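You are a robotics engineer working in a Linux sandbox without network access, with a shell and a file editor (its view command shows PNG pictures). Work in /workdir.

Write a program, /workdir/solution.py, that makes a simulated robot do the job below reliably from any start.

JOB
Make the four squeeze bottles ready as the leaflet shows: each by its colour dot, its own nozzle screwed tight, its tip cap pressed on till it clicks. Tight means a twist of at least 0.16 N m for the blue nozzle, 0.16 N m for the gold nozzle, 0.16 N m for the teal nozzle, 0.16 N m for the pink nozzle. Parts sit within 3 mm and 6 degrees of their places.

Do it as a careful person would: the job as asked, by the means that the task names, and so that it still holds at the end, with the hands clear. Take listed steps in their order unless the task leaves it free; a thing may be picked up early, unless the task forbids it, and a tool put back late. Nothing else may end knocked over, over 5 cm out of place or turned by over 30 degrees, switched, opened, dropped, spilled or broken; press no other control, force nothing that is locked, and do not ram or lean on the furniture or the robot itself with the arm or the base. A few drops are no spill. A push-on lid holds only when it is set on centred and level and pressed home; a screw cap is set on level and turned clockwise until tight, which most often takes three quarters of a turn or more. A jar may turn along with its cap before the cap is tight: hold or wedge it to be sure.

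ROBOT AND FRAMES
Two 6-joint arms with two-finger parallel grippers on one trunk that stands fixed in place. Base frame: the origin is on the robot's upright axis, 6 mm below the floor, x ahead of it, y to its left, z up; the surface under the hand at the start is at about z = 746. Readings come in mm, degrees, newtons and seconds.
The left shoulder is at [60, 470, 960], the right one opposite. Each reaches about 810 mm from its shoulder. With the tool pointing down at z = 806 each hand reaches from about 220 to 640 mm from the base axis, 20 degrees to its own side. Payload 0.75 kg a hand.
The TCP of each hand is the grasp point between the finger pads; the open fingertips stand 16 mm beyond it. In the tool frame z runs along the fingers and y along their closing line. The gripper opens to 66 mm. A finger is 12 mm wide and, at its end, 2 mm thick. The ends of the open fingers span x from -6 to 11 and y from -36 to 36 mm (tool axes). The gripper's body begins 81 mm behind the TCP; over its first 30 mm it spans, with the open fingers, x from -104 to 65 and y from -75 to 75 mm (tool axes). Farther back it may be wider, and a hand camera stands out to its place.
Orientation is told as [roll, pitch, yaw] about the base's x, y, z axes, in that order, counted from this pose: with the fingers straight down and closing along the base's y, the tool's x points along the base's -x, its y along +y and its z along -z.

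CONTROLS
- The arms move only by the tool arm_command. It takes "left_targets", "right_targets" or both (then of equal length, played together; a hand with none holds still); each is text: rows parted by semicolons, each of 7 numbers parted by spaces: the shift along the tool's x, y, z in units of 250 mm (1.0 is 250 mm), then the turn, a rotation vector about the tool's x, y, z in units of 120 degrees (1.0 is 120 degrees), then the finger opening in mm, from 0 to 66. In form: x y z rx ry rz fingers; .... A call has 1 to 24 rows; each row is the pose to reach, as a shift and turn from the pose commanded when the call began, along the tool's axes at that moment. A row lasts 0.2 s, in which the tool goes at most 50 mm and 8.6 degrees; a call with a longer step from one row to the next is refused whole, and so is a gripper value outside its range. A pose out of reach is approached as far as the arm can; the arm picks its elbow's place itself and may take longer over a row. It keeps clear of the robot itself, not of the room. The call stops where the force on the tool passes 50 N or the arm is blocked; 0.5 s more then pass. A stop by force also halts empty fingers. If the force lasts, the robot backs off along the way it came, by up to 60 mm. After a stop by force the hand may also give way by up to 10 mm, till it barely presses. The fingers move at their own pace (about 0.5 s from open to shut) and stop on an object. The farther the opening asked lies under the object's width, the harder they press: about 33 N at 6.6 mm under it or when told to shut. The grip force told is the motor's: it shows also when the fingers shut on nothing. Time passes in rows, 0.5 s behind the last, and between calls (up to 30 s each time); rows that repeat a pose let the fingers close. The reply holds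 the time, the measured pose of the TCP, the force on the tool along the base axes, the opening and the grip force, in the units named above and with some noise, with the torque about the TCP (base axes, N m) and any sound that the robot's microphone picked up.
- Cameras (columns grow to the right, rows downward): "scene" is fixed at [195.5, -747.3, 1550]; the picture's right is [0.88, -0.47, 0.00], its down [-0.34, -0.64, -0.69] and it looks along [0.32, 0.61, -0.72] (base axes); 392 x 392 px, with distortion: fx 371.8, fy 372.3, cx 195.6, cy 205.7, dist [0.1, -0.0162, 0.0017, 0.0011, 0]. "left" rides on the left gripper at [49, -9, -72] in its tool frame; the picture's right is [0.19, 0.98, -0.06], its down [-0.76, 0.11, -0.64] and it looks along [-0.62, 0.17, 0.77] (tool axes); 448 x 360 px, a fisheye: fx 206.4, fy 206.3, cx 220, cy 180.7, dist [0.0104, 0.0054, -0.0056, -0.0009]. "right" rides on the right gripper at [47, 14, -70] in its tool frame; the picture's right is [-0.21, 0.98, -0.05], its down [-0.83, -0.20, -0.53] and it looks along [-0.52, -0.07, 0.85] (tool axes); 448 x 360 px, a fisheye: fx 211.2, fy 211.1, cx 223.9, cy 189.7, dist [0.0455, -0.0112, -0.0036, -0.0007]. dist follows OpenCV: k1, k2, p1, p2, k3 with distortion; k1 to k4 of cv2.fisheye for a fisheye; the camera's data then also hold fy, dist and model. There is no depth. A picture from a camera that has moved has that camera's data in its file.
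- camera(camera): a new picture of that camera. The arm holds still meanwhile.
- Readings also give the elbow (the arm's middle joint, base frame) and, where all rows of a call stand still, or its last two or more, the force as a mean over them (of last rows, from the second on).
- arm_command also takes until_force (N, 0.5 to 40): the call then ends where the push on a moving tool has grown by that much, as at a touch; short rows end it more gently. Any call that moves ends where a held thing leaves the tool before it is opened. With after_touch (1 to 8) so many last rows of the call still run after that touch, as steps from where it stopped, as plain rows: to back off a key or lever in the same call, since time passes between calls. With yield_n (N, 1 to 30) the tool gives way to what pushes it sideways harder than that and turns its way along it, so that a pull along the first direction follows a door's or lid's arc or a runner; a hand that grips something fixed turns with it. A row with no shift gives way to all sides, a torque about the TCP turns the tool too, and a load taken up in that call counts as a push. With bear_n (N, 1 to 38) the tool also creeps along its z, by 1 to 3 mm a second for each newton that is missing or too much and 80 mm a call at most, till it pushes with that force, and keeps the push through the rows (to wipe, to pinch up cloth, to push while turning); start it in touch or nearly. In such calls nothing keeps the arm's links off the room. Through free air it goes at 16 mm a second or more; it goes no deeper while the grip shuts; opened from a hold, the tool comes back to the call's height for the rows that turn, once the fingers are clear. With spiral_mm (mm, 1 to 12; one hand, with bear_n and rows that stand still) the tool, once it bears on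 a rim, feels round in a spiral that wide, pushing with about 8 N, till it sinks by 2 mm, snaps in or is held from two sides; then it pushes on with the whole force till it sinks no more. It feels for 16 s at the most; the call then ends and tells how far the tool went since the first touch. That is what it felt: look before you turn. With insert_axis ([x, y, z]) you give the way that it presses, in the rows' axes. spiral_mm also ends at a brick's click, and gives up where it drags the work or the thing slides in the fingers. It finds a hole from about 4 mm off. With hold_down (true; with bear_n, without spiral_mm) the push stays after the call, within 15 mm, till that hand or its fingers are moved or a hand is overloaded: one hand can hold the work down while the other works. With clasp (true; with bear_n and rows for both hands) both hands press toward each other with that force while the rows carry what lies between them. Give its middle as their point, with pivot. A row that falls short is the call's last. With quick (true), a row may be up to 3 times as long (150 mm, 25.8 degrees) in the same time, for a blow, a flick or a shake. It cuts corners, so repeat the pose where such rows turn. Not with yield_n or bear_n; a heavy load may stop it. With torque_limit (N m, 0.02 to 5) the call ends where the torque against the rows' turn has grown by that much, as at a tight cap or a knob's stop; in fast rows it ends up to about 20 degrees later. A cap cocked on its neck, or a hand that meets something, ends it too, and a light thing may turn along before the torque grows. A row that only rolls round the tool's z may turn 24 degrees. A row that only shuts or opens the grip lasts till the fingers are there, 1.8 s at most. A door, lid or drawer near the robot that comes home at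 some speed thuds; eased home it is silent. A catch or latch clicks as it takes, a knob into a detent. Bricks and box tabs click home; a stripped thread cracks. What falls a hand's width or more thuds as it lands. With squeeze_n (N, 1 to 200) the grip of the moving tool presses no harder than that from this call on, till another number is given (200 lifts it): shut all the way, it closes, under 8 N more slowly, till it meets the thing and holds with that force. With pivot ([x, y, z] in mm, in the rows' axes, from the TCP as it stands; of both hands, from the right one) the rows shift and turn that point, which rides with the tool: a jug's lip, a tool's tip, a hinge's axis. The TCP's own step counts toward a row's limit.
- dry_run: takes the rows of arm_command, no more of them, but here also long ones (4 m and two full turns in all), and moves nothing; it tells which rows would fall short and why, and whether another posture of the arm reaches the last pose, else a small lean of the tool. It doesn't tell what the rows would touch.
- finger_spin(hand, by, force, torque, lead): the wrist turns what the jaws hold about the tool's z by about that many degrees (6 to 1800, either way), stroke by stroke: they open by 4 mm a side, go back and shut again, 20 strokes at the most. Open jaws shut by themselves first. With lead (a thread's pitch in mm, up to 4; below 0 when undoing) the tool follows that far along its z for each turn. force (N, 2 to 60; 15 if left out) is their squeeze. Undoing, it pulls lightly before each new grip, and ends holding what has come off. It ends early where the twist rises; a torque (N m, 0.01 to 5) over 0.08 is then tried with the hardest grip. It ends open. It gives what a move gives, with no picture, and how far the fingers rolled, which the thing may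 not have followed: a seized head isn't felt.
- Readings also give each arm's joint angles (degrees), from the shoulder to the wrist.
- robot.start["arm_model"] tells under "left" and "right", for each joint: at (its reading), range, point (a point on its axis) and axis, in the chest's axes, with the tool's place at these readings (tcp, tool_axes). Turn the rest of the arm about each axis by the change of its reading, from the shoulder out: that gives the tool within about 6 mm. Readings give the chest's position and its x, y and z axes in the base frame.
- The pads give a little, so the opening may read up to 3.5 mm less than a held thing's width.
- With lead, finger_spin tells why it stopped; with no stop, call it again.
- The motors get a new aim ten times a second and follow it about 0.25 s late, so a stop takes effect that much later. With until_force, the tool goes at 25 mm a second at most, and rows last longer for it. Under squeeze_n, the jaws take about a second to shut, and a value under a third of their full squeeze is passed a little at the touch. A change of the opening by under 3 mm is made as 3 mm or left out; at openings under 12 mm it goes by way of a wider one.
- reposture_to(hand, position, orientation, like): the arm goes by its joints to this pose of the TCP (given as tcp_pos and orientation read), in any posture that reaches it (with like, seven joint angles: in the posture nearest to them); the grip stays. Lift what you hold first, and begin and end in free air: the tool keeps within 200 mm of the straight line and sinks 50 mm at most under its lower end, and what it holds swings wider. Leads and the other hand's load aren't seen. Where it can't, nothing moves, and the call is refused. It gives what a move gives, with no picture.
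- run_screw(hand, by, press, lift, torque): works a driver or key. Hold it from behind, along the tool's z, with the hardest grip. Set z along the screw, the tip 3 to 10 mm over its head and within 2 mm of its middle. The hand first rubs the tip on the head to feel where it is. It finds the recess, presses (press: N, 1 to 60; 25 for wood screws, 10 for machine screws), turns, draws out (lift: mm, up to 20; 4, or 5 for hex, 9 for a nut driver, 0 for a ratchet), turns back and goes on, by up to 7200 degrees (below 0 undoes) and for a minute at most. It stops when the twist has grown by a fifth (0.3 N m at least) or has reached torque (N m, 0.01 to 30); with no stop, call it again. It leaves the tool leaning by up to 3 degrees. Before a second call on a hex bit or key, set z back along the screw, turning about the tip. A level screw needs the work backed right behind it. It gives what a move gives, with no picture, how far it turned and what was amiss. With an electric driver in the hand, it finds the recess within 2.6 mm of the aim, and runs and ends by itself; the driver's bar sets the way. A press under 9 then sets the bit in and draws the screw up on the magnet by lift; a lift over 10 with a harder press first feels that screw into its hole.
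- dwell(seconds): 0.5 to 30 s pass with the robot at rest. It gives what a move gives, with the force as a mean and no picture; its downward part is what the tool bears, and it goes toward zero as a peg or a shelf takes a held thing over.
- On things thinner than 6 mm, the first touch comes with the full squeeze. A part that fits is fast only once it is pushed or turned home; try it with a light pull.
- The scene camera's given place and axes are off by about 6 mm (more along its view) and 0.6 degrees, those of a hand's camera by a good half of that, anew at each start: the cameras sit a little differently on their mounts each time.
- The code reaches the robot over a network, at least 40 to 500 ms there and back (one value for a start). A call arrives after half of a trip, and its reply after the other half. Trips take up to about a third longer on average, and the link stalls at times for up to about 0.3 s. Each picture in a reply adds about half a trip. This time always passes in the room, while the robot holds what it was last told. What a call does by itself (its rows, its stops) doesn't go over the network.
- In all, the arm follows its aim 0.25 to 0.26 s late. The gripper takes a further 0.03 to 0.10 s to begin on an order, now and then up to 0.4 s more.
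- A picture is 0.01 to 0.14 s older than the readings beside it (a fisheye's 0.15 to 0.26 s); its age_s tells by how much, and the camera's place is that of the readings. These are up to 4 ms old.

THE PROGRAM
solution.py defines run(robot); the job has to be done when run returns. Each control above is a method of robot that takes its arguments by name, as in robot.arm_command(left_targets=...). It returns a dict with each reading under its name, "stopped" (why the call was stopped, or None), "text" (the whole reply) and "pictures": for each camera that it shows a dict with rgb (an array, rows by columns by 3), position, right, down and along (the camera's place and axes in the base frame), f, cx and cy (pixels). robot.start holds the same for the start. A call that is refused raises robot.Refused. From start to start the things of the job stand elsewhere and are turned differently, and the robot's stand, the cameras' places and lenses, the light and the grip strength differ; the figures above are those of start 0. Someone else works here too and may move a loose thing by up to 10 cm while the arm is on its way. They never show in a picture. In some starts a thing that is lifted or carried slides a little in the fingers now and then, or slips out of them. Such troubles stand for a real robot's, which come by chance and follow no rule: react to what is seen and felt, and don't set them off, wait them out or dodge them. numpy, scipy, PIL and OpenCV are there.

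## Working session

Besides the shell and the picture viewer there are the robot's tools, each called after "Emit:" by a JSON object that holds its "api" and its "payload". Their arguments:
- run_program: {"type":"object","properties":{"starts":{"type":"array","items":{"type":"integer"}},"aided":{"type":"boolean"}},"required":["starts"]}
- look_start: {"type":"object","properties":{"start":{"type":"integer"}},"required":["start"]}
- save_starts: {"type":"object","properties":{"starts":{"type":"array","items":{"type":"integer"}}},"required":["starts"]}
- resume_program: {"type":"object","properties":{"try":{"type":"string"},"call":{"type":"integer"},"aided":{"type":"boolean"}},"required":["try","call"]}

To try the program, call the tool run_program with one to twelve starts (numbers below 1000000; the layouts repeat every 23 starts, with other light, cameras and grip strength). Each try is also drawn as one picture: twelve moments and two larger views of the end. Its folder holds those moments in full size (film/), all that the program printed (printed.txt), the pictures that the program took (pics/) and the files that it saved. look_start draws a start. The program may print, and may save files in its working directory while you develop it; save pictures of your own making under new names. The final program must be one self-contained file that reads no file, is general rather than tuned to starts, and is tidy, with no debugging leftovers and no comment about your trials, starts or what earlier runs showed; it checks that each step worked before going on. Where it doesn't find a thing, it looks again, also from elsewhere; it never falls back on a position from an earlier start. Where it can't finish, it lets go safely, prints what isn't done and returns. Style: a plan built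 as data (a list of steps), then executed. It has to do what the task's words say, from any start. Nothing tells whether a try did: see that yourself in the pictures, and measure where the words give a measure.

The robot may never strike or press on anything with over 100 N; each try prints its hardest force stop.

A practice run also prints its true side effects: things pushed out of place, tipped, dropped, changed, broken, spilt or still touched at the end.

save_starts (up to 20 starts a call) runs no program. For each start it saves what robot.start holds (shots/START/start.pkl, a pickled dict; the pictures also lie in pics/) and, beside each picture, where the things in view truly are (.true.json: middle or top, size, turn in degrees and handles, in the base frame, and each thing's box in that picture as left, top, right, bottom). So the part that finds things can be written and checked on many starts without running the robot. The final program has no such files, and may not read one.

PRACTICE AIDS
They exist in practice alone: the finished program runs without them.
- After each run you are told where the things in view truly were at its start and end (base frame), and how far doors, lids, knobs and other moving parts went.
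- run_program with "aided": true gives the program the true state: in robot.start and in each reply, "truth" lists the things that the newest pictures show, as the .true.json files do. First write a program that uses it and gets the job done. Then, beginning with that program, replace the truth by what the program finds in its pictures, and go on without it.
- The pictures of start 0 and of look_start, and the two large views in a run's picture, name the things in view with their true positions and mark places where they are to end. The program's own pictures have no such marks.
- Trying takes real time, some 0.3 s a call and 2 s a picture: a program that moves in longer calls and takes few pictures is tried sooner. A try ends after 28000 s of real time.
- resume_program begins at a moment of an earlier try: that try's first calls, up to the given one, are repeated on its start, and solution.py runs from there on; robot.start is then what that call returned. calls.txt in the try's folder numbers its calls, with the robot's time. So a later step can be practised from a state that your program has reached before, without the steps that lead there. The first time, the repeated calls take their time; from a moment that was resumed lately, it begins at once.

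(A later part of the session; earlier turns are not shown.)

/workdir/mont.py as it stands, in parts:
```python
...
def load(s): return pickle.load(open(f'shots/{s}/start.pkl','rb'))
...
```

View /workdir/v/s1.png

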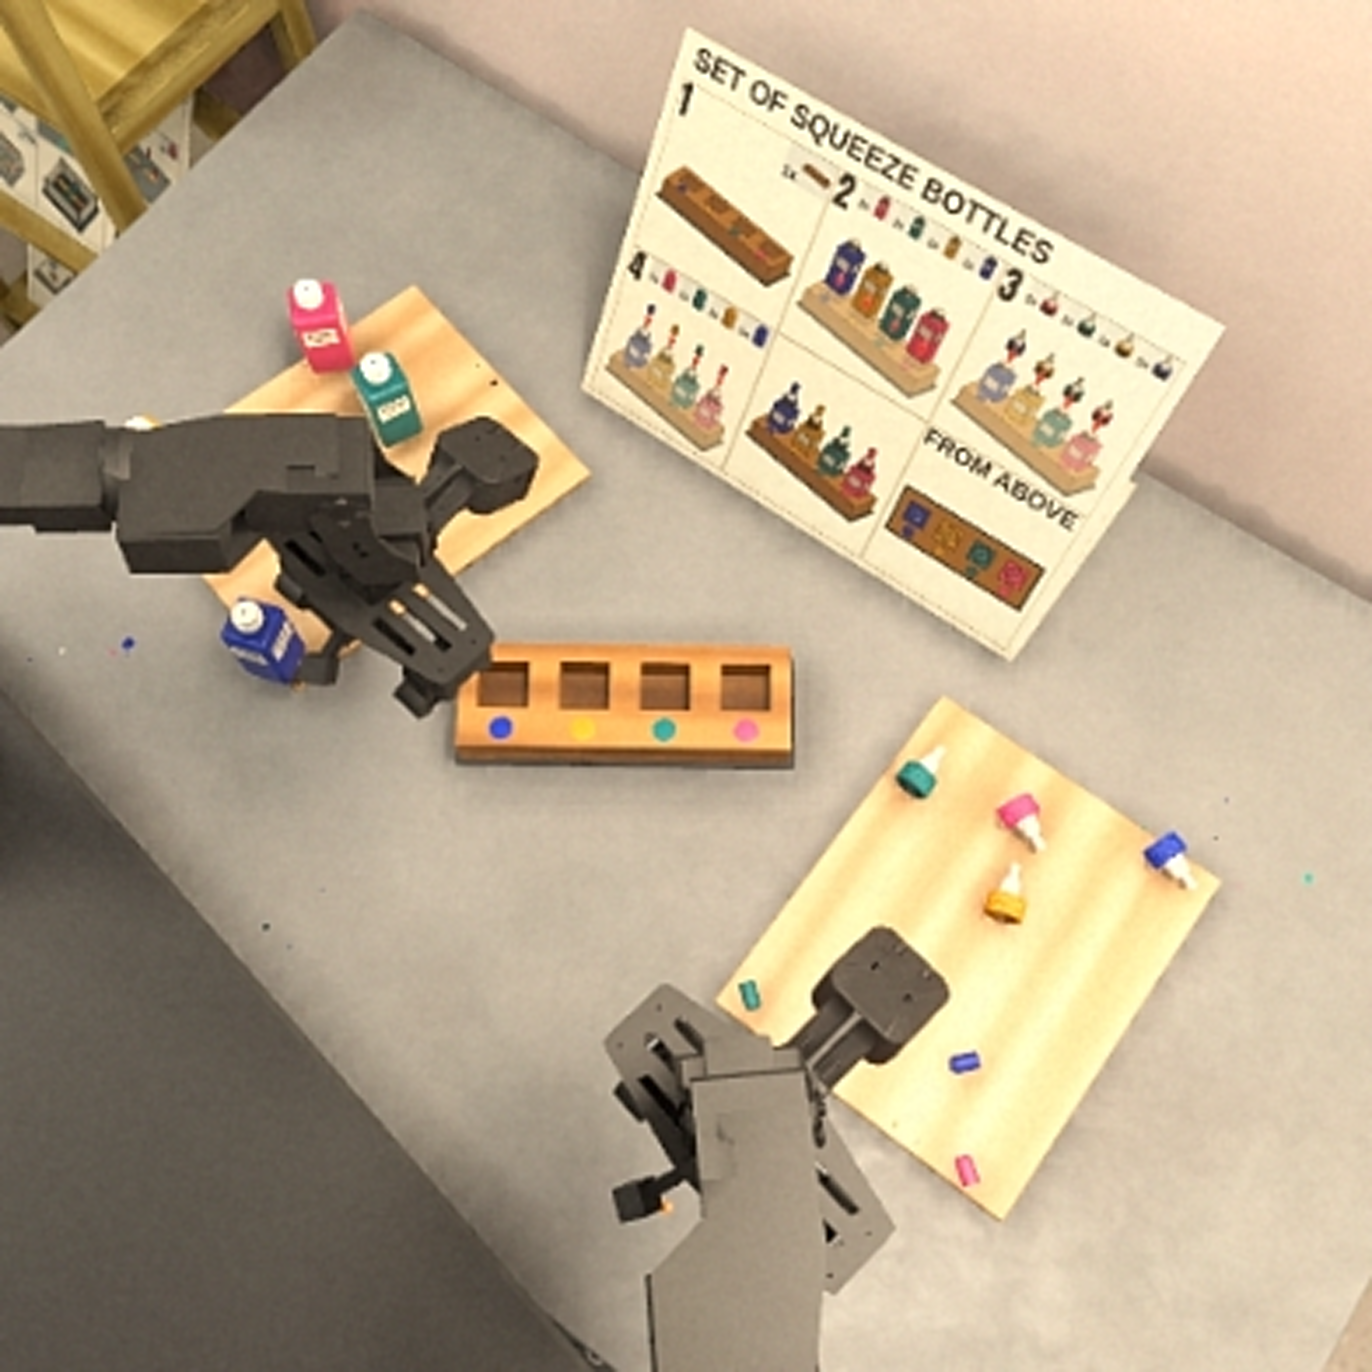

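View /workdir/v/m0.png

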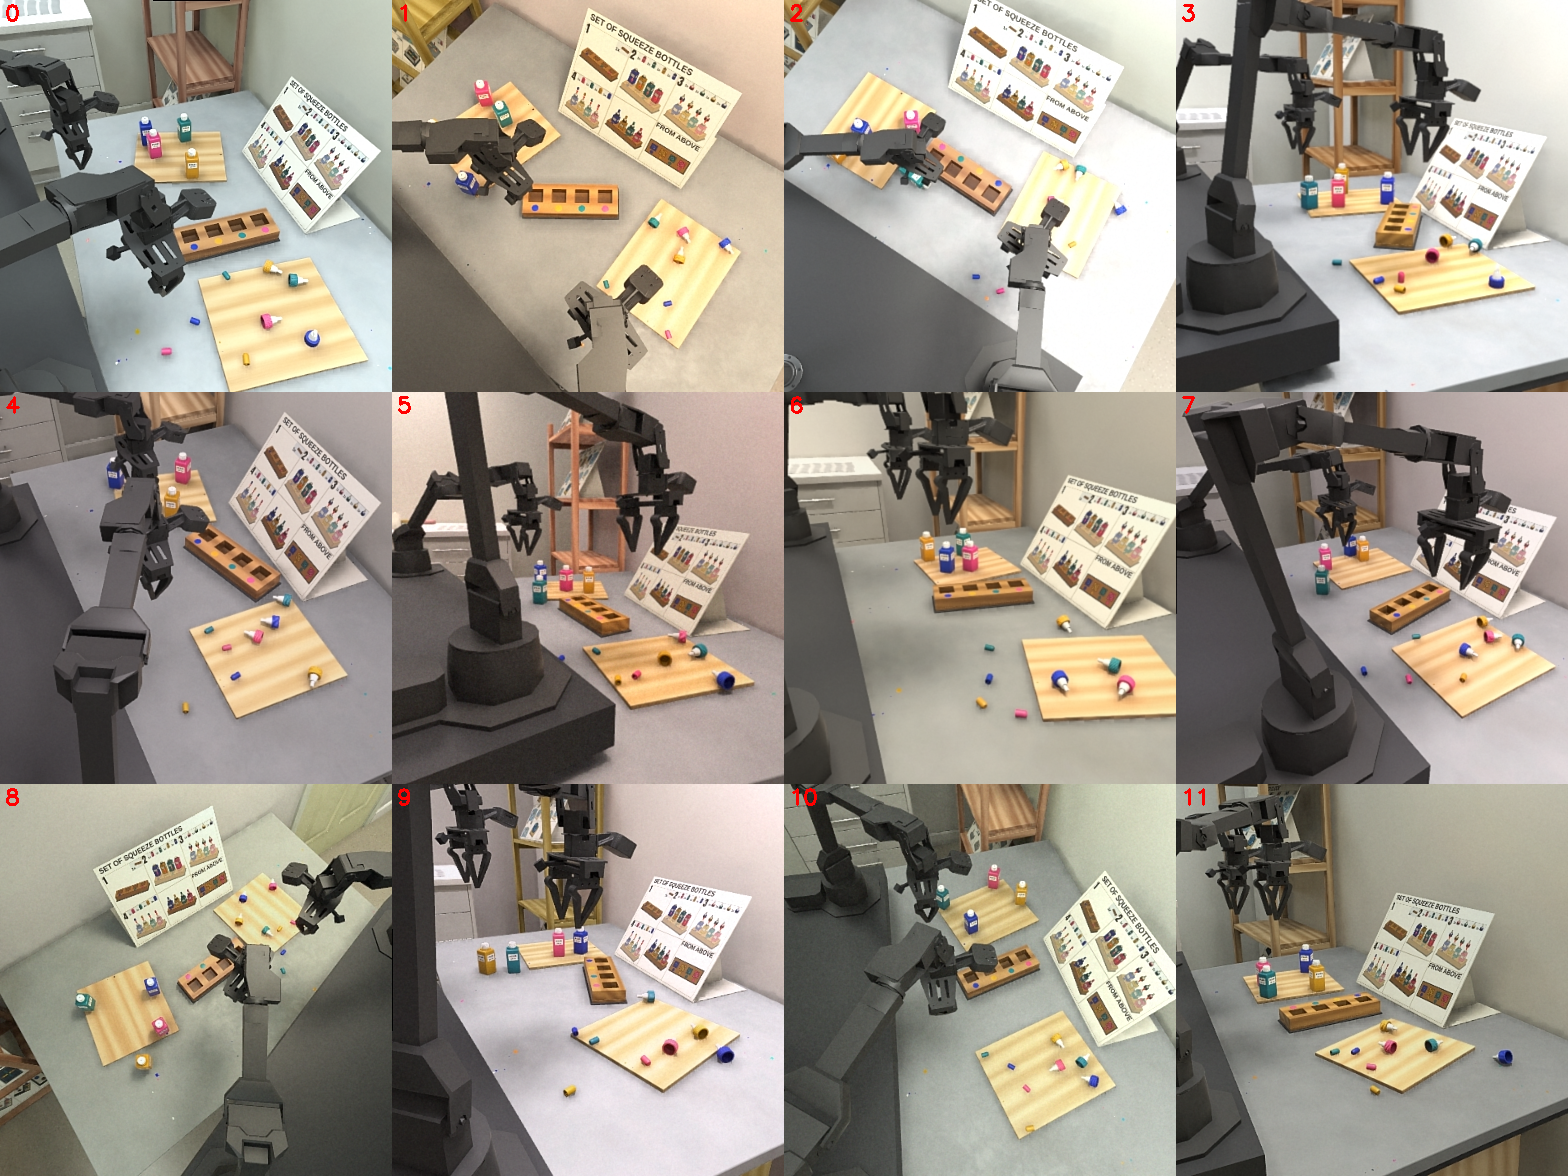

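View /workdir/v/m1.png

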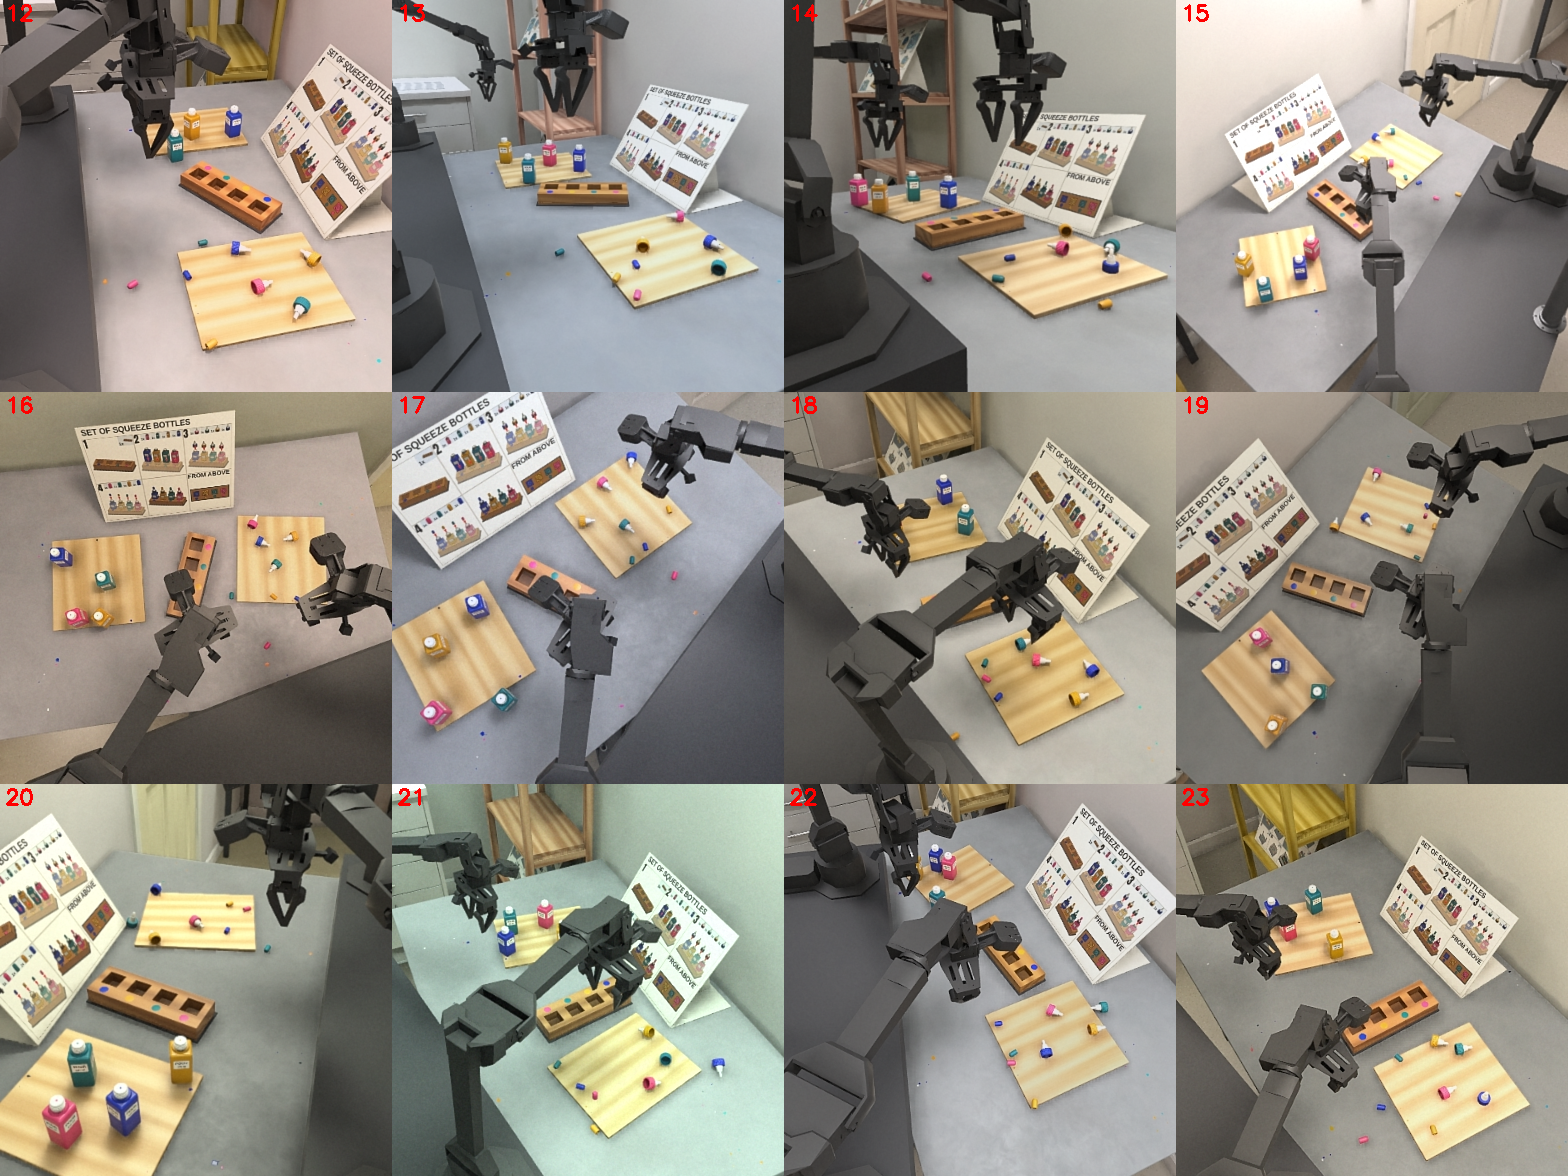

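```bash
cd /workdir; cat > tab.py <<'E'
import json,pickle,numpy as np
def truth(s):
    T={}
    for c in ('scene','left','right'):
        for t in json.load(open(f'shots/{s}/pics/000_{c}.true.json'))['things']: T[t['name']]=t
    return T
if __name__=='__main__':
  names=set()
  for s in list(range(25))+[26]:
    T=truth(s); names|=set(T)
    def f(n):
        if n not in T: return '-'
        t=T[n]; return '%d,%d,%d/%d/%d'%(*t['centre'],t['yaw'],t['tilt'])
    C=['blue','gold','teal','pink']
    print(s,'H',f('squeeze bottle holder'),T['squeeze bottle holder']['size'],T['blue squeeze bottle']['size'],T['blue nozzle']['size'],T['blue tip cap']['size'])
    print('  B',*[f(c+' squeeze bottle') for c in C])
    print('  N',*[f(c+' nozzle') for c in C])
    print('  C',*[f(c+' tip cap') for c in C])
  print(names)
E
python3 tab.py
```

```text
0 H 580,-228,766/-12/0 [278.0, 99.0, 40.0] [40.0, 40.0, 97.0] [29.0, 29.0, 44.0] [13.0, 13.0, 21.0]
  B 564,260,804/74/0 620,38,804/157/0 687,218,804/171/0 559,185,804/171/0
  N 591,-555,777/87/0 623,-378,770/-58/90 656,-433,770/-44/90 539,-484,770/-27/90
  C 392,-399,753/-50/90 444,-524,762/54/90 514,-337,762/-99/90 308,-428,753/-25/90
1 H 510,148,764/-45/0 [261.0, 93.0, 37.0] [37.0, 37.0, 91.0] [28.0, 28.0, 41.0] [12.0, 12.0, 20.0]
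  B 342,368,800/28/0 380,545,800/100/0 547,465,800/165/0 553,555,800/147/0
  N 710,-226,768/-102/90 608,-155,768/27/90 635,-50,768/6/90 655,-132,768/-108/90
  C 495,-213,760/149/90 448,-141,760/-3/90 421,-76,760/-120/90 443,-262,760/62/90
2 H 471,-66,752/88/0 [276.0, 99.0, 39.0] [39.0, 39.0, 97.0] [29.0, 29.0, 43.0] [13.0, 13.0, 21.0]
  B 416,250,789/100/0 322,274,789/86/0 394,49,752/174/90 517,144,789/-53/0
  N 630,-478,747/62/90 643,-283,755/153/90 652,-339,755/-167/90 547,-326,755/-63/90
  C 247,-252,739/-57/90 467,-427,747/62/90 391,-251,747/-50/90 250,-328,739/138/90
3 H 579,-78,766/54/0 [280.0, 100.0, 40.0] [40.0, 40.0, 98.0] [30.0, 30.0, 44.0] [13.0, 13.0, 21.0]
  B 662,145,803/145/0 590,325,803/-117/0 428,199,803/102/0 514,183,803/-111/0
  N 570,-472,776/134/0 621,-242,769/10/90 639,-310,769/-142/90 534,-304,769/47/90
  C 365,-363,761/-72/90 383,-416,761/-148/90 336,-221,752/-30/90 410,-376,765/-54/0
4 H 597,154,754/-73/0 [277.0, 99.0, 40.0] [40.0, 40.0, 97.0] [29.0, 29.0, 44.0] [13.0, 13.0, 21.0]
  B 434,605,791/50/0 535,401,791/-37/0 435,447,791/-13/0 633,544,791/134/0
  N 582,-73,757/149/90 587,-251,757/-136/90 645,-24,757/140/90 525,-92,757/134/90
  C 436,-171,749/-103/90 306,-191,740/68/90 440,-31,749/-103/90 455,-94,749/-114/90
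5 H 467,-100,769/-93/0 [277.0, 99.0, 40.0] [40.0, 40.0, 97.0] [29.0, 29.0, 44.0] [13.0, 13.0, 21.0]
  B 509,341,807/-178/0 608,135,807/152/0 407,131,797/-53/0 549,200,807/22/0
  N 462,-557,773/78/90 437,-435,773/49/90 508,-457,773/-179/90 543,-369,773/131/90
  C 257,-300,755/39/90 297,-454,765/66/90 334,-327,765/-98/90 341,-457,765/34/90
6 H 517,30,752/-12/0 [268.0, 96.0, 38.0] [38.0, 38.0, 94.0] [28.0, 28.0, 42.0] [13.0, 13.0, 20.0]
  B 486,241,789/-40/0 456,361,789/-173/0 579,353,789/-155/0 555,223,789/38/0
  N 511,-377,756/-98/90 642,-188,743/156/114 626,-359,756/122/90 605,-429,756/-148/90
  C 401,-292,739/52/90 363,-351,739/-77/90 443,-197,739/-44/90 415,-400,739/-33/90
7 H 505,-150,762/11/0 [263.0, 94.0, 38.0] [38.0, 38.0, 92.0] [28.0, 28.0, 41.0] [12.0, 12.0, 20.0]
  B 555,295,797/8/0 571,228,797/-8/0 341,89,789/-129/0 420,231,797/-104/0
  N 480,-399,765/-90/90 615,-328,765/-16/90 601,-437,765/-148/90 576,-387,765/-37/90
  C 251,-302,749/70/90 413,-445,758/94/90 422,-275,758/-111/90 318,-380,749/-117/90
8 H 487,-2,765/78/0 [271.0, 97.0, 39.0] [39.0, 39.0, 95.0] [29.0, 29.0, 43.0] [13.0, 13.0, 20.0]
  B 601,192,803/-123/0 457,384,793/133/0 730,369,803/126/0 489,273,803/-107/0
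  N 591,-301,770/-65/90 543,-214,770/-65/90 428,-234,770/176/90 539,-415,770/-52/90
  C 344,-211,752/-93/90 407,-275,762/-127/90 303,-152,752/-32/90 385,-329,762/-15/90
9 H 624,87,760/-116/0 [277.0, 99.0, 40.0] [40.0, 40.0, 97.0] [29.0, 29.0, 44.0] [13.0, 13.0, 21.0]
  B 696,341,798/-151/0 360,348,788/25/0 435,317,788/70/0 618,360,798/-25/0
  N 628,-353,755/68/90 637,-275,764/78/90 646,-86,764/148/90 547,-292,764/33/90
  C 406,-133,756/71/90 308,-291,746/12/90 421,-189,756/-170/90 471,-302,756/-93/90
10 H 510,122,752/15/0 [266.0, 95.0, 38.0] [38.0, 38.0, 93.0] [28.0, 28.0, 42.0] [13.0, 13.0, 20.0]
  B 454,318,788/-72/0 657,418,788/75/0 372,452,788/135/0 577,522,788/65/0
  N 674,-263,752/80/114 628,-149,755/-158/90 680,-209,755/-58/90 599,-216,752/136/114
  C 479,-192,747/-131/90 488,-351,748/92/90 415,-145,747/97/90 506,-256,748/-145/90
11 H 494,27,767/-177/0 [269.0, 96.0, 38.0] [38.0, 38.0, 94.0] [28.0, 28.0, 42.0] [13.0, 13.0, 20.0]
  B 553,433,804/-33/0 525,236,804/-84/0 376,244,804/-150/0 387,340,804/-86/0
  N 746,-382,759/21/114 587,-152,771/-150/90 639,-283,771/-79/90 533,-241,771/-153/90
  C 463,-225,764/120/90 440,-387,754/103/90 421,-207,763/103/90 466,-309,764/-130/90
12 H 532,26,763/123/0 [269.0, 96.0, 38.0] [38.0, 38.0, 94.0] [28.0, 28.0, 42.0] [13.0, 13.0, 20.0]
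  B 641,309,800/-171/0 514,327,800/-156/0 441,238,791/-174/0 416,464,800/15/0
  N 497,-161,767/-25/90 630,-214,767/118/90 548,-331,767/-141/90 506,-261,767/9/90
  C 366,-195,759/150/90 371,-352,759/63/90 425,-108,750/4/90 253,-184,750/-155/90
13 H 521,-8,756/-26/0 [262.0, 93.0, 37.0] [37.0, 37.0, 92.0] [28.0, 28.0, 41.0] [12.0, 12.0, 20.0]
  B 597,197,792/145/0 390,392,792/-122/0 414,173,792/-24/0 523,294,792/-49/0
  N 668,-382,760/-75/93 531,-311,760/60/90 624,-443,760/42/90 669,-239,760/151/90
  C 480,-368,752/-176/90 423,-388,752/140/90 360,-247,744/16/90 433,-448,752/153/90
14 H 512,-97,755/180/0 [272.0, 97.0, 39.0] [39.0, 39.0, 95.0] [29.0, 29.0, 43.0] [13.0, 13.0, 20.0]
  B 576,126,792/21/0 390,193,792/-124/0 525,262,792/-14/0 368,307,792/-69/0
  N 596,-441,766/153/0 677,-246,759/58/90 660,-387,759/-164/90 576,-323,759/106/90
  C 469,-300,751/169/90 489,-514,742/176/90 394,-363,751/-57/90 303,-269,742/-90/90
15 H 535,-112,768/164/0 [276.0, 99.0, 39.0] [39.0, 39.0, 97.0] [29.0, 29.0, 43.0] [13.0, 13.0, 21.0]
  B 511,181,806/-143/0 670,253,806/5/0 560,297,806/-45/0 521,100,806/2/0
  N 595,-486,773/166/90 589,-347,773/73/90 575,-543,773/33/90 499,-385,773/28/90
  C 360,-365,755/-29/90 212,-382,755/90/90 410,-357,765/43/90 274,-328,755/-83/90
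16 H 542,33,750/-34/0 [266.0, 95.0, 38.0] [38.0, 38.0, 93.0] [28.0, 28.0, 42.0] [13.0, 13.0, 20.0]
  B 718,371,787/73/0 506,312,787/122/0 607,273,787/87/0 532,377,787/-88/0
  N 563,-206,755/-135/90 550,-287,755/89/90 482,-206,755/117/90 638,-207,755/-47/90
  C 369,-236,747/-144/90 399,-173,747/-151/90 447,-59,738/65/90 274,-101,738/119/90
17 H 506,-75,758/11/0 [273.0, 97.0, 39.0] [39.0, 39.0, 95.0] [29.0, 29.0, 43.0] [13.0, 13.0, 20.0]
  B 636,86,795/57/0 645,216,795/-29/0 436,209,786/-93/0 536,325,795/87/0
  N 599,-496,762/113/90 580,-276,762/-140/90 483,-329,762/-174/90 608,-392,762/-176/90
  C 415,-317,754/52/90 430,-445,754/54/90 419,-264,754/33/90 307,-301,745/-72/90
18 H 473,-105,762/164/0 [276.0, 98.0, 39.0] [39.0, 39.0, 96.0] [29.0, 29.0, 43.0] [13.0, 13.0, 21.0]
  B 670,306,799/82/0 428,211,799/106/0 634,143,799/121/0 -
  N 562,-443,766/82/90 485,-489,766/-17/90 490,-295,766/-12/90 485,-361,766/-46/90
  C 343,-371,758/32/90 207,-385,749/0/90 376,-278,758/61/90 351,-316,758/-112/90
19 H 555,59,755/-168/0 [269.0, 96.0, 38.0] [38.0, 38.0, 94.0] [28.0, 28.0, 42.0] [13.0, 13.0, 20.0]
  B 540,324,792/-57/0 462,452,792/-171/0 409,326,792/-62/0 632,285,792/157/0
  N 565,-203,759/158/90 652,-143,750/-73/90 447,-245,759/7/90 624,-356,759/102/90
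  C 425,-349,751/-50/90 370,-297,751/-85/90 367,-174,751/-3/90 412,-314,755/93/0
20 H 525,68,764/169/0 [273.0, 98.0, 39.0] [39.0, 39.0, 96.0] [29.0, 29.0, 43.0] [13.0, 13.0, 20.0]
  B 464,352,801/-113/0 405,231,801/-69/0 570,286,801/110/0 547,399,801/-14/0
  N 673,-390,768/-102/90 602,-158,768/-55/90 680,-215,768/32/16 508,-242,768/145/90
  C 431,-243,760/172/90 454,-371,760/143/90 321,-205,750/-99/90 403,-358,760/122/90
21 H 536,-135,760/176/0 [271.0, 97.0, 39.0] [39.0, 39.0, 95.0] [29.0, 29.0, 43.0] [13.0, 13.0, 20.0]
  B 489,197,797/-80/0 647,122,797/-127/0 549,275,797/156/0 658,240,797/110/0
  N 693,-488,752/-166/114 619,-297,761/118/114 605,-390,761/115/114 528,-431,761/-80/114
  C 382,-336,756/-144/90 346,-439,747/-177/90 372,-250,756/113/90 395,-376,760/82/0
22 H 498,121,768/111/0 [268.0, 96.0, 38.0] [38.0, 38.0, 94.0] [28.0, 28.0, 42.0] [13.0, 13.0, 20.0]
  B 350,532,805/57/0 275,506,805/70/0 327,341,805/131/0 386,486,805/-29/0
  N 521,-190,772/87/90 668,-166,772/-3/90 698,-105,763/173/90 578,-98,772/-40/90
  C 423,-98,764/177/90 460,-312,764/-170/90 440,-185,764/16/90 431,-208,764/151/90
23 H 580,-228,766/-12/0 [278.0, 99.0, 40.0] [40.0, 40.0, 97.0] [29.0, 29.0, 44.0] [13.0, 13.0, 21.0]
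  B 564,260,804/74/0 620,38,804/157/0 687,218,804/171/0 559,185,804/171/0
  N 591,-555,777/87/0 623,-378,770/-58/90 656,-433,770/-44/90 539,-484,770/-27/90
  C 392,-399,753/-50/90 444,-524,762/54/90 514,-337,762/-99/90 308,-428,753/-25/90
24 H 510,148,764/-45/0 [261.0, 93.0, 37.0] [37.0, 37.0, 91.0] [28.0, 28.0, 41.0] [12.0, 12.0, 20.0]
  B 342,368,800/28/0 380,545,800/100/0 547,465,800/165/0 553,555,800/147/0
  N 710,-226,768/-102/90 608,-155,768/27/90 635,-50,768/6/90 655,-132,768/-108/90
  C 495,-213,760/149/90 448,-141,760/-3/90 421,-76,760/-120/90 443,-262,760/62/90
26 H 579,-78,766/54/0 [280.0, 100.0, 40.0] [40.0, 40.0, 98.0] [30.0, 30.0, 44.0] [13.0, 13.0, 21.0]
  B 662,145,803/145/0 590,325,803/-117/0 428,199,803/102/0 514,183,803/-111/0
  N 570,-472,776/134/0 621,-242,769/10/90 639,-310,769/-142/90 534,-304,769/47/90
  C 365,-363,761/-72/90 383,-416,761/-148/90 336,-221,752/-30/90 410,-376,765/-54/0
{'squeeze bottle holder', 'teal nozzle', 'teal squeeze bottle', 'pink squeeze bottle', 'teal tip cap', 'bottle board', 'nozzle board', 'blue tip cap', 'blue nozzle', 'pink tip cap', 'gold tip cap', 'gold squeeze bottle', 'pink nozzle', 'gold nozzle', 'blue squeeze bottle'}
```

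```bash
cd /workdir; mkdir -p exp; cat > exp/base.py <<'E'
import numpy as np, pickle, time
from scipy.spatial.transform import Rotation as Rot
R0=np.diag([-1.,1,-1])
def ori2R(o): return Rot.from_euler('xyz',o,degrees=True).as_matrix()@R0
def R2ori(R): return Rot.from_matrix(R@R0).as_euler('xyz',degrees=True)
class Bot:
    def __init__(s,robot):
        s.r=robot; s.last=dict(robot.start); s.log=[('start',robot.start)]
        s.cmd={h:s.pose(h) for h in('left','right')}
    def pose(s,h): return np.array(s.last[h+'_tcp_pos']),ori2R(s.last[h+'_orientation'])
    def take(s,tag,r):
        s.last.update({k:v for k,v in r.items()}); s.log.append((tag,dict(s.last,pictures=r.get('pictures'),cmd=dict(s.cmd)))); return r
    def move(s,h,p,R,g,step=40,hold=1,**kw):
        p0,Rc=s.cmd[h]; d=Rc.T@(np.array(p,float)-p0); w=Rot.from_matrix(Rc.T@R).as_rotvec(degrees=True)
        n=max(1,int(np.ceil(max(np.linalg.norm(d)/step,np.linalg.norm(w)/8))))
        if n+hold>24:
            s.move(h,p0+Rc@d/2,Rc@Rot.from_rotvec(w/2,degrees=True).as_matrix(),g,step,0,**kw); return s.move(h,p,R,g,step,hold,**kw)
        rows=[' '.join('%.5f'%v for v in [*(d*min(1,i/n)/250),*(w*min(1,i/n)/120),g]) for i in range(1,n+1+hold)]
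        r=s.r.arm_command(**{h+'_targets':';'.join(rows)},**kw); s.cmd[h]=(np.array(p,float),R)
        return s.take('move',r)
    def cam(s,c,tag='cam'): return s.take(tag,s.r.camera(camera=c))
    def save(s): pickle.dump(s.log,open('log.pkl','wb'))
E
cat exp/base.py > solution.py; cat >> solution.py <<'E'
def run(robot):
    b=Bot(robot); T={t['name']:t for t in robot.start['truth']} if isinstance(robot.start['truth'],list) else robot.start['truth']
    print(repr(robot.start['truth'])[:600]); print([a for a in dir(robot) if not a.startswith('_')])
    t0=time.time()
    r=b.move('right',[500,-450,900],R0,66); print(r['text'], list(r.keys()), list(r['pictures']),time.time()-t0)
    r=b.cam('right'); print(r['text'],list(r.keys()),time.time()-t0)
    print(robot.dry_run(right_targets='-1 0 0 0 0 0 66; 0 0 0.1 0 0 0 66'))
    for p,o in [([539,-484,830],[0,0,0]),([539,-484,830],[0,-30,0]),([444,-524,800],[0,0,0]),([392,-399,790],[0,0,-50]),([392,-399,790],[0,0,40]),([392,-399,790],[0,0,130]),([450,-399,860],[0,0,0]),([591,-555,840],[0,-30,0]),([540,-228,880],[0,0,0]),([560,-150,900],[0,-50,30]),([580,-20,880],[0,-60,45])]:
        r=b.move('right',p,ori2R(o),66); print(p,o,r['right_tcp_pos'],r['right_orientation'],r['right_contact_force'],r['right_ft_torque'],r['stopped'],r['t'],time.time()-t0)
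        b.cam('right')
    b.cam('scene')
    b.move('right',[400,-300,900],R0,66)
    for g in (66,40,20,0):
        r=b.move('right',[400,-300,900],R0,g,hold=3); print(g,r['right_grip_width'],r['right_finger_force']); b.cam('right')
    b.save()
E
```

```text
(no output)
```

Emit:
{"api": "run_program", "payload": {"starts": [0], "aided": true}}

```text
start 0: the program ran to its end; ended at 46 s after 35 calls; force stops 0; side effects: none; picture: runs/004_start0/film.png
truly, at the start (base frame, mm): squeeze bottle holder middle [580.0, -228.0, 766.0], turned -12.0 degrees; blue squeeze bottle middle [564.0, 260.0, 804.0], turned 74.0 degrees; gold squeeze bottle middle [620.0, 38.0, 804.0], turned 157.0 degrees; teal squeeze bottle middle [687.0, 218.0, 804.0], turned 171.0 degrees; pink squeeze bottle middle [559.0, 185.0, 804.0], turned 171.0 degrees; blue nozzle middle [591.0, -555.0, 777.0], turned 87.0 degrees; gold nozzle middle [623.0, -378.0, 770.0], turned -58.0 degrees; teal nozzle middle [656.0, -433.0, 770.0], turned -44.0 degrees; pink nozzle middle [539.0, -484.0, 770.0], turned -27.0 degrees; blue tip cap middle [392.0, -399.0, 753.0], turned -50.0 degrees; gold tip cap middle [444.0, -524.0, 762.0], turned 54.0 degrees; teal tip cap middle [514.0, -337.0, 762.0], turned -99.0 degrees; pink tip cap middle [308.0, -428.0, 753.0], turned -25.0 degrees; nozzle board middle [559.0, -473.0, 751.0], turned -105.0 degrees; bottle board middle [631.0, 148.0, 751.0], turned -117.0 degrees
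truly, at the end (base frame, mm): squeeze bottle holder middle [580.0, -228.0, 766.0], turned -12.0 degrees; blue squeeze bottle middle [564.0, 260.0, 804.0], turned 74.0 degrees; gold squeeze bottle middle [620.0, 38.0, 804.0], turned 157.0 degrees; teal squeeze bottle middle [687.0, 218.0, 804.0], turned 171.0 degrees; pink squeeze bottle middle [559.0, 185.0, 804.0], turned 171.0 degrees; blue nozzle middle [591.0, -555.0, 777.0], turned 87.0 degrees; gold nozzle middle [621.0, -380.0, 770.0], turned -147.0 degrees; teal nozzle middle [655.0, -434.0, 770.0], turned -122.0 degrees; pink nozzle middle [624.0, -516.0, 770.0], turned 66.0 degrees; blue tip cap middle [392.0, -399.0, 753.0], turned -50.0 degrees; gold tip cap middle [445.0, -525.0, 762.0], turned -28.0 degrees; teal tip cap middle [513.0, -337.0, 762.0], turned -179.0 degrees; pink tip cap middle [308.0, -428.0, 753.0], turned -25.0 degrees; nozzle board middle [559.0, -473.0, 751.0], turned -105.0 degrees; bottle board middle [631.0, 148.0, 751.0], turned -117.0 degrees
 [29.0, 29.0, 44.0], 'yaw': -27.0, 'tilt': 90, 'foot_top_z': [755.0, 785.0]}, {'name': 'blue tip cap', 'centre': [392.0, -399.0, 753.0], 'size': [13.0, 13.0, 21.0], 'yaw': -50.0, 'tilt': 90, 'foot_top_z': [746.0, 759.0]}, {'name': 'gold tip cap', 'centre': [444.0, -524.0, 762.0], 'size': [13.0, 13.0, 21.0], 'yaw': 54.0, 'tilt': 90, 'foot_top_z': [755.0, 768.0]}, {'name': 'teal tip cap', 'centre': [514.0, -337.0, 762.0], 'size': [13.0, 13.0, 21.0], 'yaw': -99.0, 'tilt': 90, 'foot_top_z': [755.0, 768.0]}, {'name': 'pink tip cap', 'centre': [308.0, -428.0, 753.0], 'size': [13.0, 13.0, 21.0], 'yaw': -25.0, 'tilt': 90, 'foot_top_z': [746.0, 759.0]}, {'name': 'nozzle board', 'centre': [559.0, -473.0, 751.0], 'size': [262.0, 296.0, 9.0], 'yaw':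 -105.0, 'tilt': 0, 'foot_top_z': [746.0, 755.0]}, {'name': 'bottle board', 'centre': [631.0, 148.0, 751.0], 'size': [262.0, 296.0, 9.0], 'yaw': -117.0, 'tilt': 0, 'foot_top_z': [746.0, 755.0]}], 'pictures': {}}
[539, -484, 830] [0, 0, 0] [535.6, -479.9, 832.0] [0.3, 0.8, -0.1] [-11.2, -0.1, 3.0] [0.06, 0.3, -0.08] None 4.1 2.9397614002227783
[539, -484, 830] [0, -30, 0] [536.9, -482.0, 817.3] [0.3, -28.2, 0.0] [11.2, 0.1, -4.8] [0.02, 0.26, 0.03] None 6.3 5.430845737457275
[444, -524, 800] [0, 0, 0] [442.4, -519.8, 800.6] [0.2, -0.1, 0.0] [-8.1, 1.8, 1.1] [0.03, -0.24, -0.02] None 8.3 7.210604667663574
[392, -399, 790] [0, 0, -50] [390.1, -401.2, 781.5] [-1.0, 0.5, -49.9] [8.9, 0.3, -5.7] [-0.06, 0.03, 0.05] None 11.0 9.066372632980347
[392, -399, 790] [0, 0, 40] [389.4, -399.9, 782.2] [0.7, 1.1, 39.8] [6.8, 1.2, -5.3] [-0.04, 0.08, 0.01] None 14.8 11.272741556167603
[392, -399, 790] [0, 0, 130] [390.1, -400.0, 783.2] [1.0, -0.5, 129.6] [8.5, 0.9, -5.0] [-0.01, 0.29, -0.07] None 18.4 13.255491495132446
[450, -399, 860] [0, 0, 0] [445.4, -398.5, 848.5] [-0.4, 1.7, 0.5] [-3.8, -0.4, -5.0] [0.09, -0.25, 0.01] None 23.1 15.631575345993042
[591, -555, 840] [0, -30, 0] [587.5, -553.8, 838.9] [0.5, -29.1, -0.2] [-10.7, 2.9, 2.4] [0.04, 0.25, 0.05] None 25.6 17.100207090377808
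[540, -228, 880] [0, 0, 0] [541.4, -230.4, 878.9] [-0.2, -0.2, 0.2] [-15.2, -8.1, -1.7] [0.03, -0.27, 0.02] None 28.6 18.797996759414673
[560, -150, 900] [0, -50, 30] [560.3, -154.4, 880.6] [-0.6, -47.6, 30.3] [9.4, 6.5, -3.8] [-0.18, 0.19, -0.1] None 31.5 20.412716388702393
[580, -20, 880] [0, -60, 45] [580.0, -22.4, 877.1] [-2.7, -59.1, 47.6] [-6.9, -3.2, 6.2] [-0.05, -0.15, -0.23] None 33.9 21.80317735671997
66 66.0 0.2
40 40.0 0.0
20 20.0 0.0
0 0.0 25.4
```

```bash
cd /workdir; ls runs/004_start0 runs/004_start0/pics | head -70; cut -c1-900 runs/004_start0/printed.txt | head -60; head -5 runs/004_start0/calls.txt | cut -c1-300
cat > exp/mt.py <<'E'
import sys,cv2,numpy as np,glob
# montage: out cols scale files...
out=sys.argv[1]; cols=int(sys.argv[2]); sc=float(sys.argv[3]); fs=sys.argv[4:]
ims=[]
for f in fs:
    im=cv2.imread(f); c=np.zeros((360,448,3),np.uint8)
    if im.shape[:2]!=(360,448):
        k=min(360/im.shape[0],448/im.shape[1]); im=cv2.resize(im,None,fx=k,fy=k,interpolation=cv2.INTER_AREA)
    c[:im.shape[0],:im.shape[1]]=im
    c=cv2.resize(c,None,fx=sc,fy=sc,interpolation=cv2.INTER_CUBIC if sc>1 else cv2.INTER_AREA)
    cv2.putText(c,f.split('/')[-1][:-4],(3,14),0,0.5,(0,255,0),1); ims.append(c)
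while len(ims)%cols: ims.append(ims[0]*0)
cv2.imwrite(out,np.vstack([np.hstack(ims[i:i+cols]) for i in range(0,len(ims),cols)]))
E
python3 exp/mt.py v/a.png 4 1 $(ls runs/004_start0/pics/*right.png | tail -16)
```

```text
runs/004_start0:
calls.txt
film
film.png
log.pkl
pics
printed.txt
solution.py

runs/004_start0/pics:
000_left.json
000_left.png
000_right.json
000_right.png
000_scene.json
000_scene.png
002_right.json
002_right.png
005_right.json
005_right.png
008_right.json
008_right.png
010_right.json
010_right.png
012_right.json
012_right.png
015_right.json
015_right.png
017_right.json
017_right.png
020_right.json
020_right.png
022_right.json
022_right.png
025_right.json
025_right.png
027_right.json
027_right.png
030_right.json
030_right.png
031_scene.json
031_scene.png
034_right.json
034_right.png
037_right.json
037_right.png
039_right.json
039_right.png
042_right.json
042_right.png
[{'name': 'squeeze bottle holder', 'centre': [580.0, -228.0, 766.0], 'size': [278.0, 99.0, 40.0], 'yaw': -12.0, 'tilt': 0, 'foot_top_z': [746.0, 786.0]}, {'name': 'blue squeeze bottle', 'centre': [564.0, 260.0, 804.0], 'size': [40.0, 40.0, 97.0], 'yaw': 74.0, 'tilt': 0, 'foot_top_z': [755.0, 852.0]}, {'name': 'gold squeeze bottle', 'centre': [620.0, 38.0, 804.0], 'size': [40.0, 40.0, 97.0], 'yaw': 157.0, 'tilt': 0, 'foot_top_z': [755.0, 852.0]}, {'name': 'teal squeeze bottle', 'centre': [687.0, 218.0, 804.0], 'size': [40.0, 40.0, 97.0], 'yaw': 171.0, 'tilt': 0, 'foot_top_z': [755.0, 852.0]}, {
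['Refused', 'start']
t: 2.0
left_tcp_pos: [289.5, -10.5, 990.1]
left_orientation: [0.7, 0.5, -0.1]
left_contact_force: [-0.4, 1.0, 0.1]
left_ft_torque: [-0.1, -0.09, -0.01]
left_grip_width: 66.0
left_finger_force: 0.0
left_joint angles: [64.4, 39.9, 0.0, 42.9, 0.2, 98.1, 64.3]
left_elbow: [163.2, 255.1, 1152.0]
right_tcp_pos: [495.4, -445.6, 898.9]
right_orientation: [0.2, 0.7, -0.1]
right_contact_force: [-9.9, 0.1, 0.2]
right_ft_torque: [0.08, 0.25, -0.04]
right_grip_width: 66.0
right_finger_force: 0.1
right_joint angles: [3.1, 21.1, 0.0, 92.5, 0.3, 67.2, 3.0]
right_elbow: [222.9, -461.1, 1219.0]
right joints allow a turn about the tool's z of: [170.0, -170.0]
chest position: [-0.0, -0.1, 959.9]
chest axes: [[1.0, 0.0, 0.0], [0.0, 1.0, 0.0], [0.0, 0.0, 1.0]] ['stopped', 'text', 't', 'left_tcp_pos', 'left_orientation', 'left_contact_force', 'left_ft_torque', 'left_grip_width', 'left_finger_force', 'left_joint angles', 'left_elbow', 'right_tcp_pos', 'right_orientation', 'right_contact_force', 'right_ft_torque', 'right_grip_width', 'right_finger_force', 'right_joint angles', 'right_elbow', "right joints allow a turn about the tool's z of", 'chest position', 'chest axes', 'truth', 'pictures'] [] 1.0204427242279053
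taken ['stopped', 'text', 'taken', 'truth', 'pictures'] 1.5890367031097412
{'stopped': None, 'text': 'right hand would fall short: row 1, 2 (row 1: the arm is stretched; short by 102.0 mm and 0.0 degrees; another posture of the arm reaches the last pose)', 'right hand would fall short': 'row 1, 2 (row 1: the arm is stretched; short by 102.0 mm and 0.0 degrees; another posture of the arm reaches the last pose)', 'truth': [{'name': 'squeeze bottle holder', 'centre': [580.0, -228.0, 766.0], 'size': [278.0, 99.0, 40.0], 'yaw': -12.0, 'tilt': 0, 'foot_top_z': [746.0, 786.0]}, {'name': 'blue squeeze bottle', 'centre': [564.0, 260.0, 804.0], 'size': [40.0, 40.0, 97.0], 'yaw': 74.0, 'tilt': 0, 'foot_top_z': [755.0, 852.0]}, {'name': 'gold squeeze bottle', 'centre': [620.0, 38.0, 804.0], 'size': [40.0, 40.0, 97.0], 'yaw': 157.0, 'tilt': 0, 'foot_top_z': [755.0, 852.0]}, {'name': 'teal squeeze bottle', 'centre': [687.0, 218.0, 804.0], 'size': [40.0, 40.0, 97.0], 'yaw': 1
[539, -484, 830] [0, 0, 0] [535.6, -479.9, 832.0] [0.3, 0.8, -0.1] [-11.2, -0.1, 3.0] [0.06, 0.3, -0.08] None 4.1 2.9397614002227783
[539, -484, 830] [0, -30, 0] [536.9, -482.0, 817.3] [0.3, -28.2, 0.0] [11.2, 0.1, -4.8] [0.02, 0.26, 0.03] None 6.3 5.430845737457275
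[444, -524, 800] [0, 0, 0] [442.4, -519.8, 800.6] [0.2, -0.1, 0.0] [-8.1, 1.8, 1.1] [0.03, -0.24, -0.02] None 8.3 7.210604667663574
[392, -399, 790] [0, 0, -50] [390.1, -401.2, 781.5] [-1.0, 0.5, -49.9] [8.9, 0.3, -5.7] [-0.06, 0.03, 0.05] None 11.0 9.066372632980347
[392, -399, 790] [0, 0, 40] [389.4, -399.9, 782.2] [0.7, 1.1, 39.8] [6.8, 1.2, -5.3] [-0.04, 0.08, 0.01] None 14.8 11.272741556167603
[392, -399, 790] [0, 0, 130] [390.1, -400.0, 783.2] [1.0, -0.5, 129.6] [8.5, 0.9, -5.0] [-0.01, 0.29, -0.07] None 18.4 13.255491495132446
[450, -399, 860] [0, 0, 0] [445.4, -398.5, 848.5] [-0.4, 1.7, 0.5] [-3.8, -0.4, -5.0] [0.09, -0.25, 0.01] None 23.1 15.631575345993042
[591, -555, 840] [0, -30, 0] [587.5, -553.8, 838.9] [0.5, -29.1, -0.2] [-10.7, 2.9, 2.4] [0.04, 0.25, 0.05] None 25.6 17.100207090377808
[540, -228, 880] [0, 0, 0] [541.4, -230.4, 878.9] [-0.2, -0.2, 0.2] [-15.2, -8.1, -1.7] [0.03, -0.27, 0.02] None 28.6 18.797996759414673
[560, -150, 900] [0, -50, 30] [560.3, -154.4, 880.6] [-0.6, -47.6, 30.3] [9.4, 6.5, -3.8] [-0.18, 0.19, -0.1] None 31.5 20.412716388702393
[580, -20, 880] [0, -60, 45] [580.0, -22.4, 877.1] [-2.7, -59.1, 47.6] [-6.9, -3.2, 6.2] [-0.05, -0.15, -0.23] None 33.9 21.80317735671997
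66 66.0 0.2
40 40.0 0.0
20 20.0 0.0
0 0.0 25.4
1 2.0 s arm_command
2 2.3 s camera
3 2.6 s dry_run
4 4.1 s arm_command
5 4.3 s camera
```

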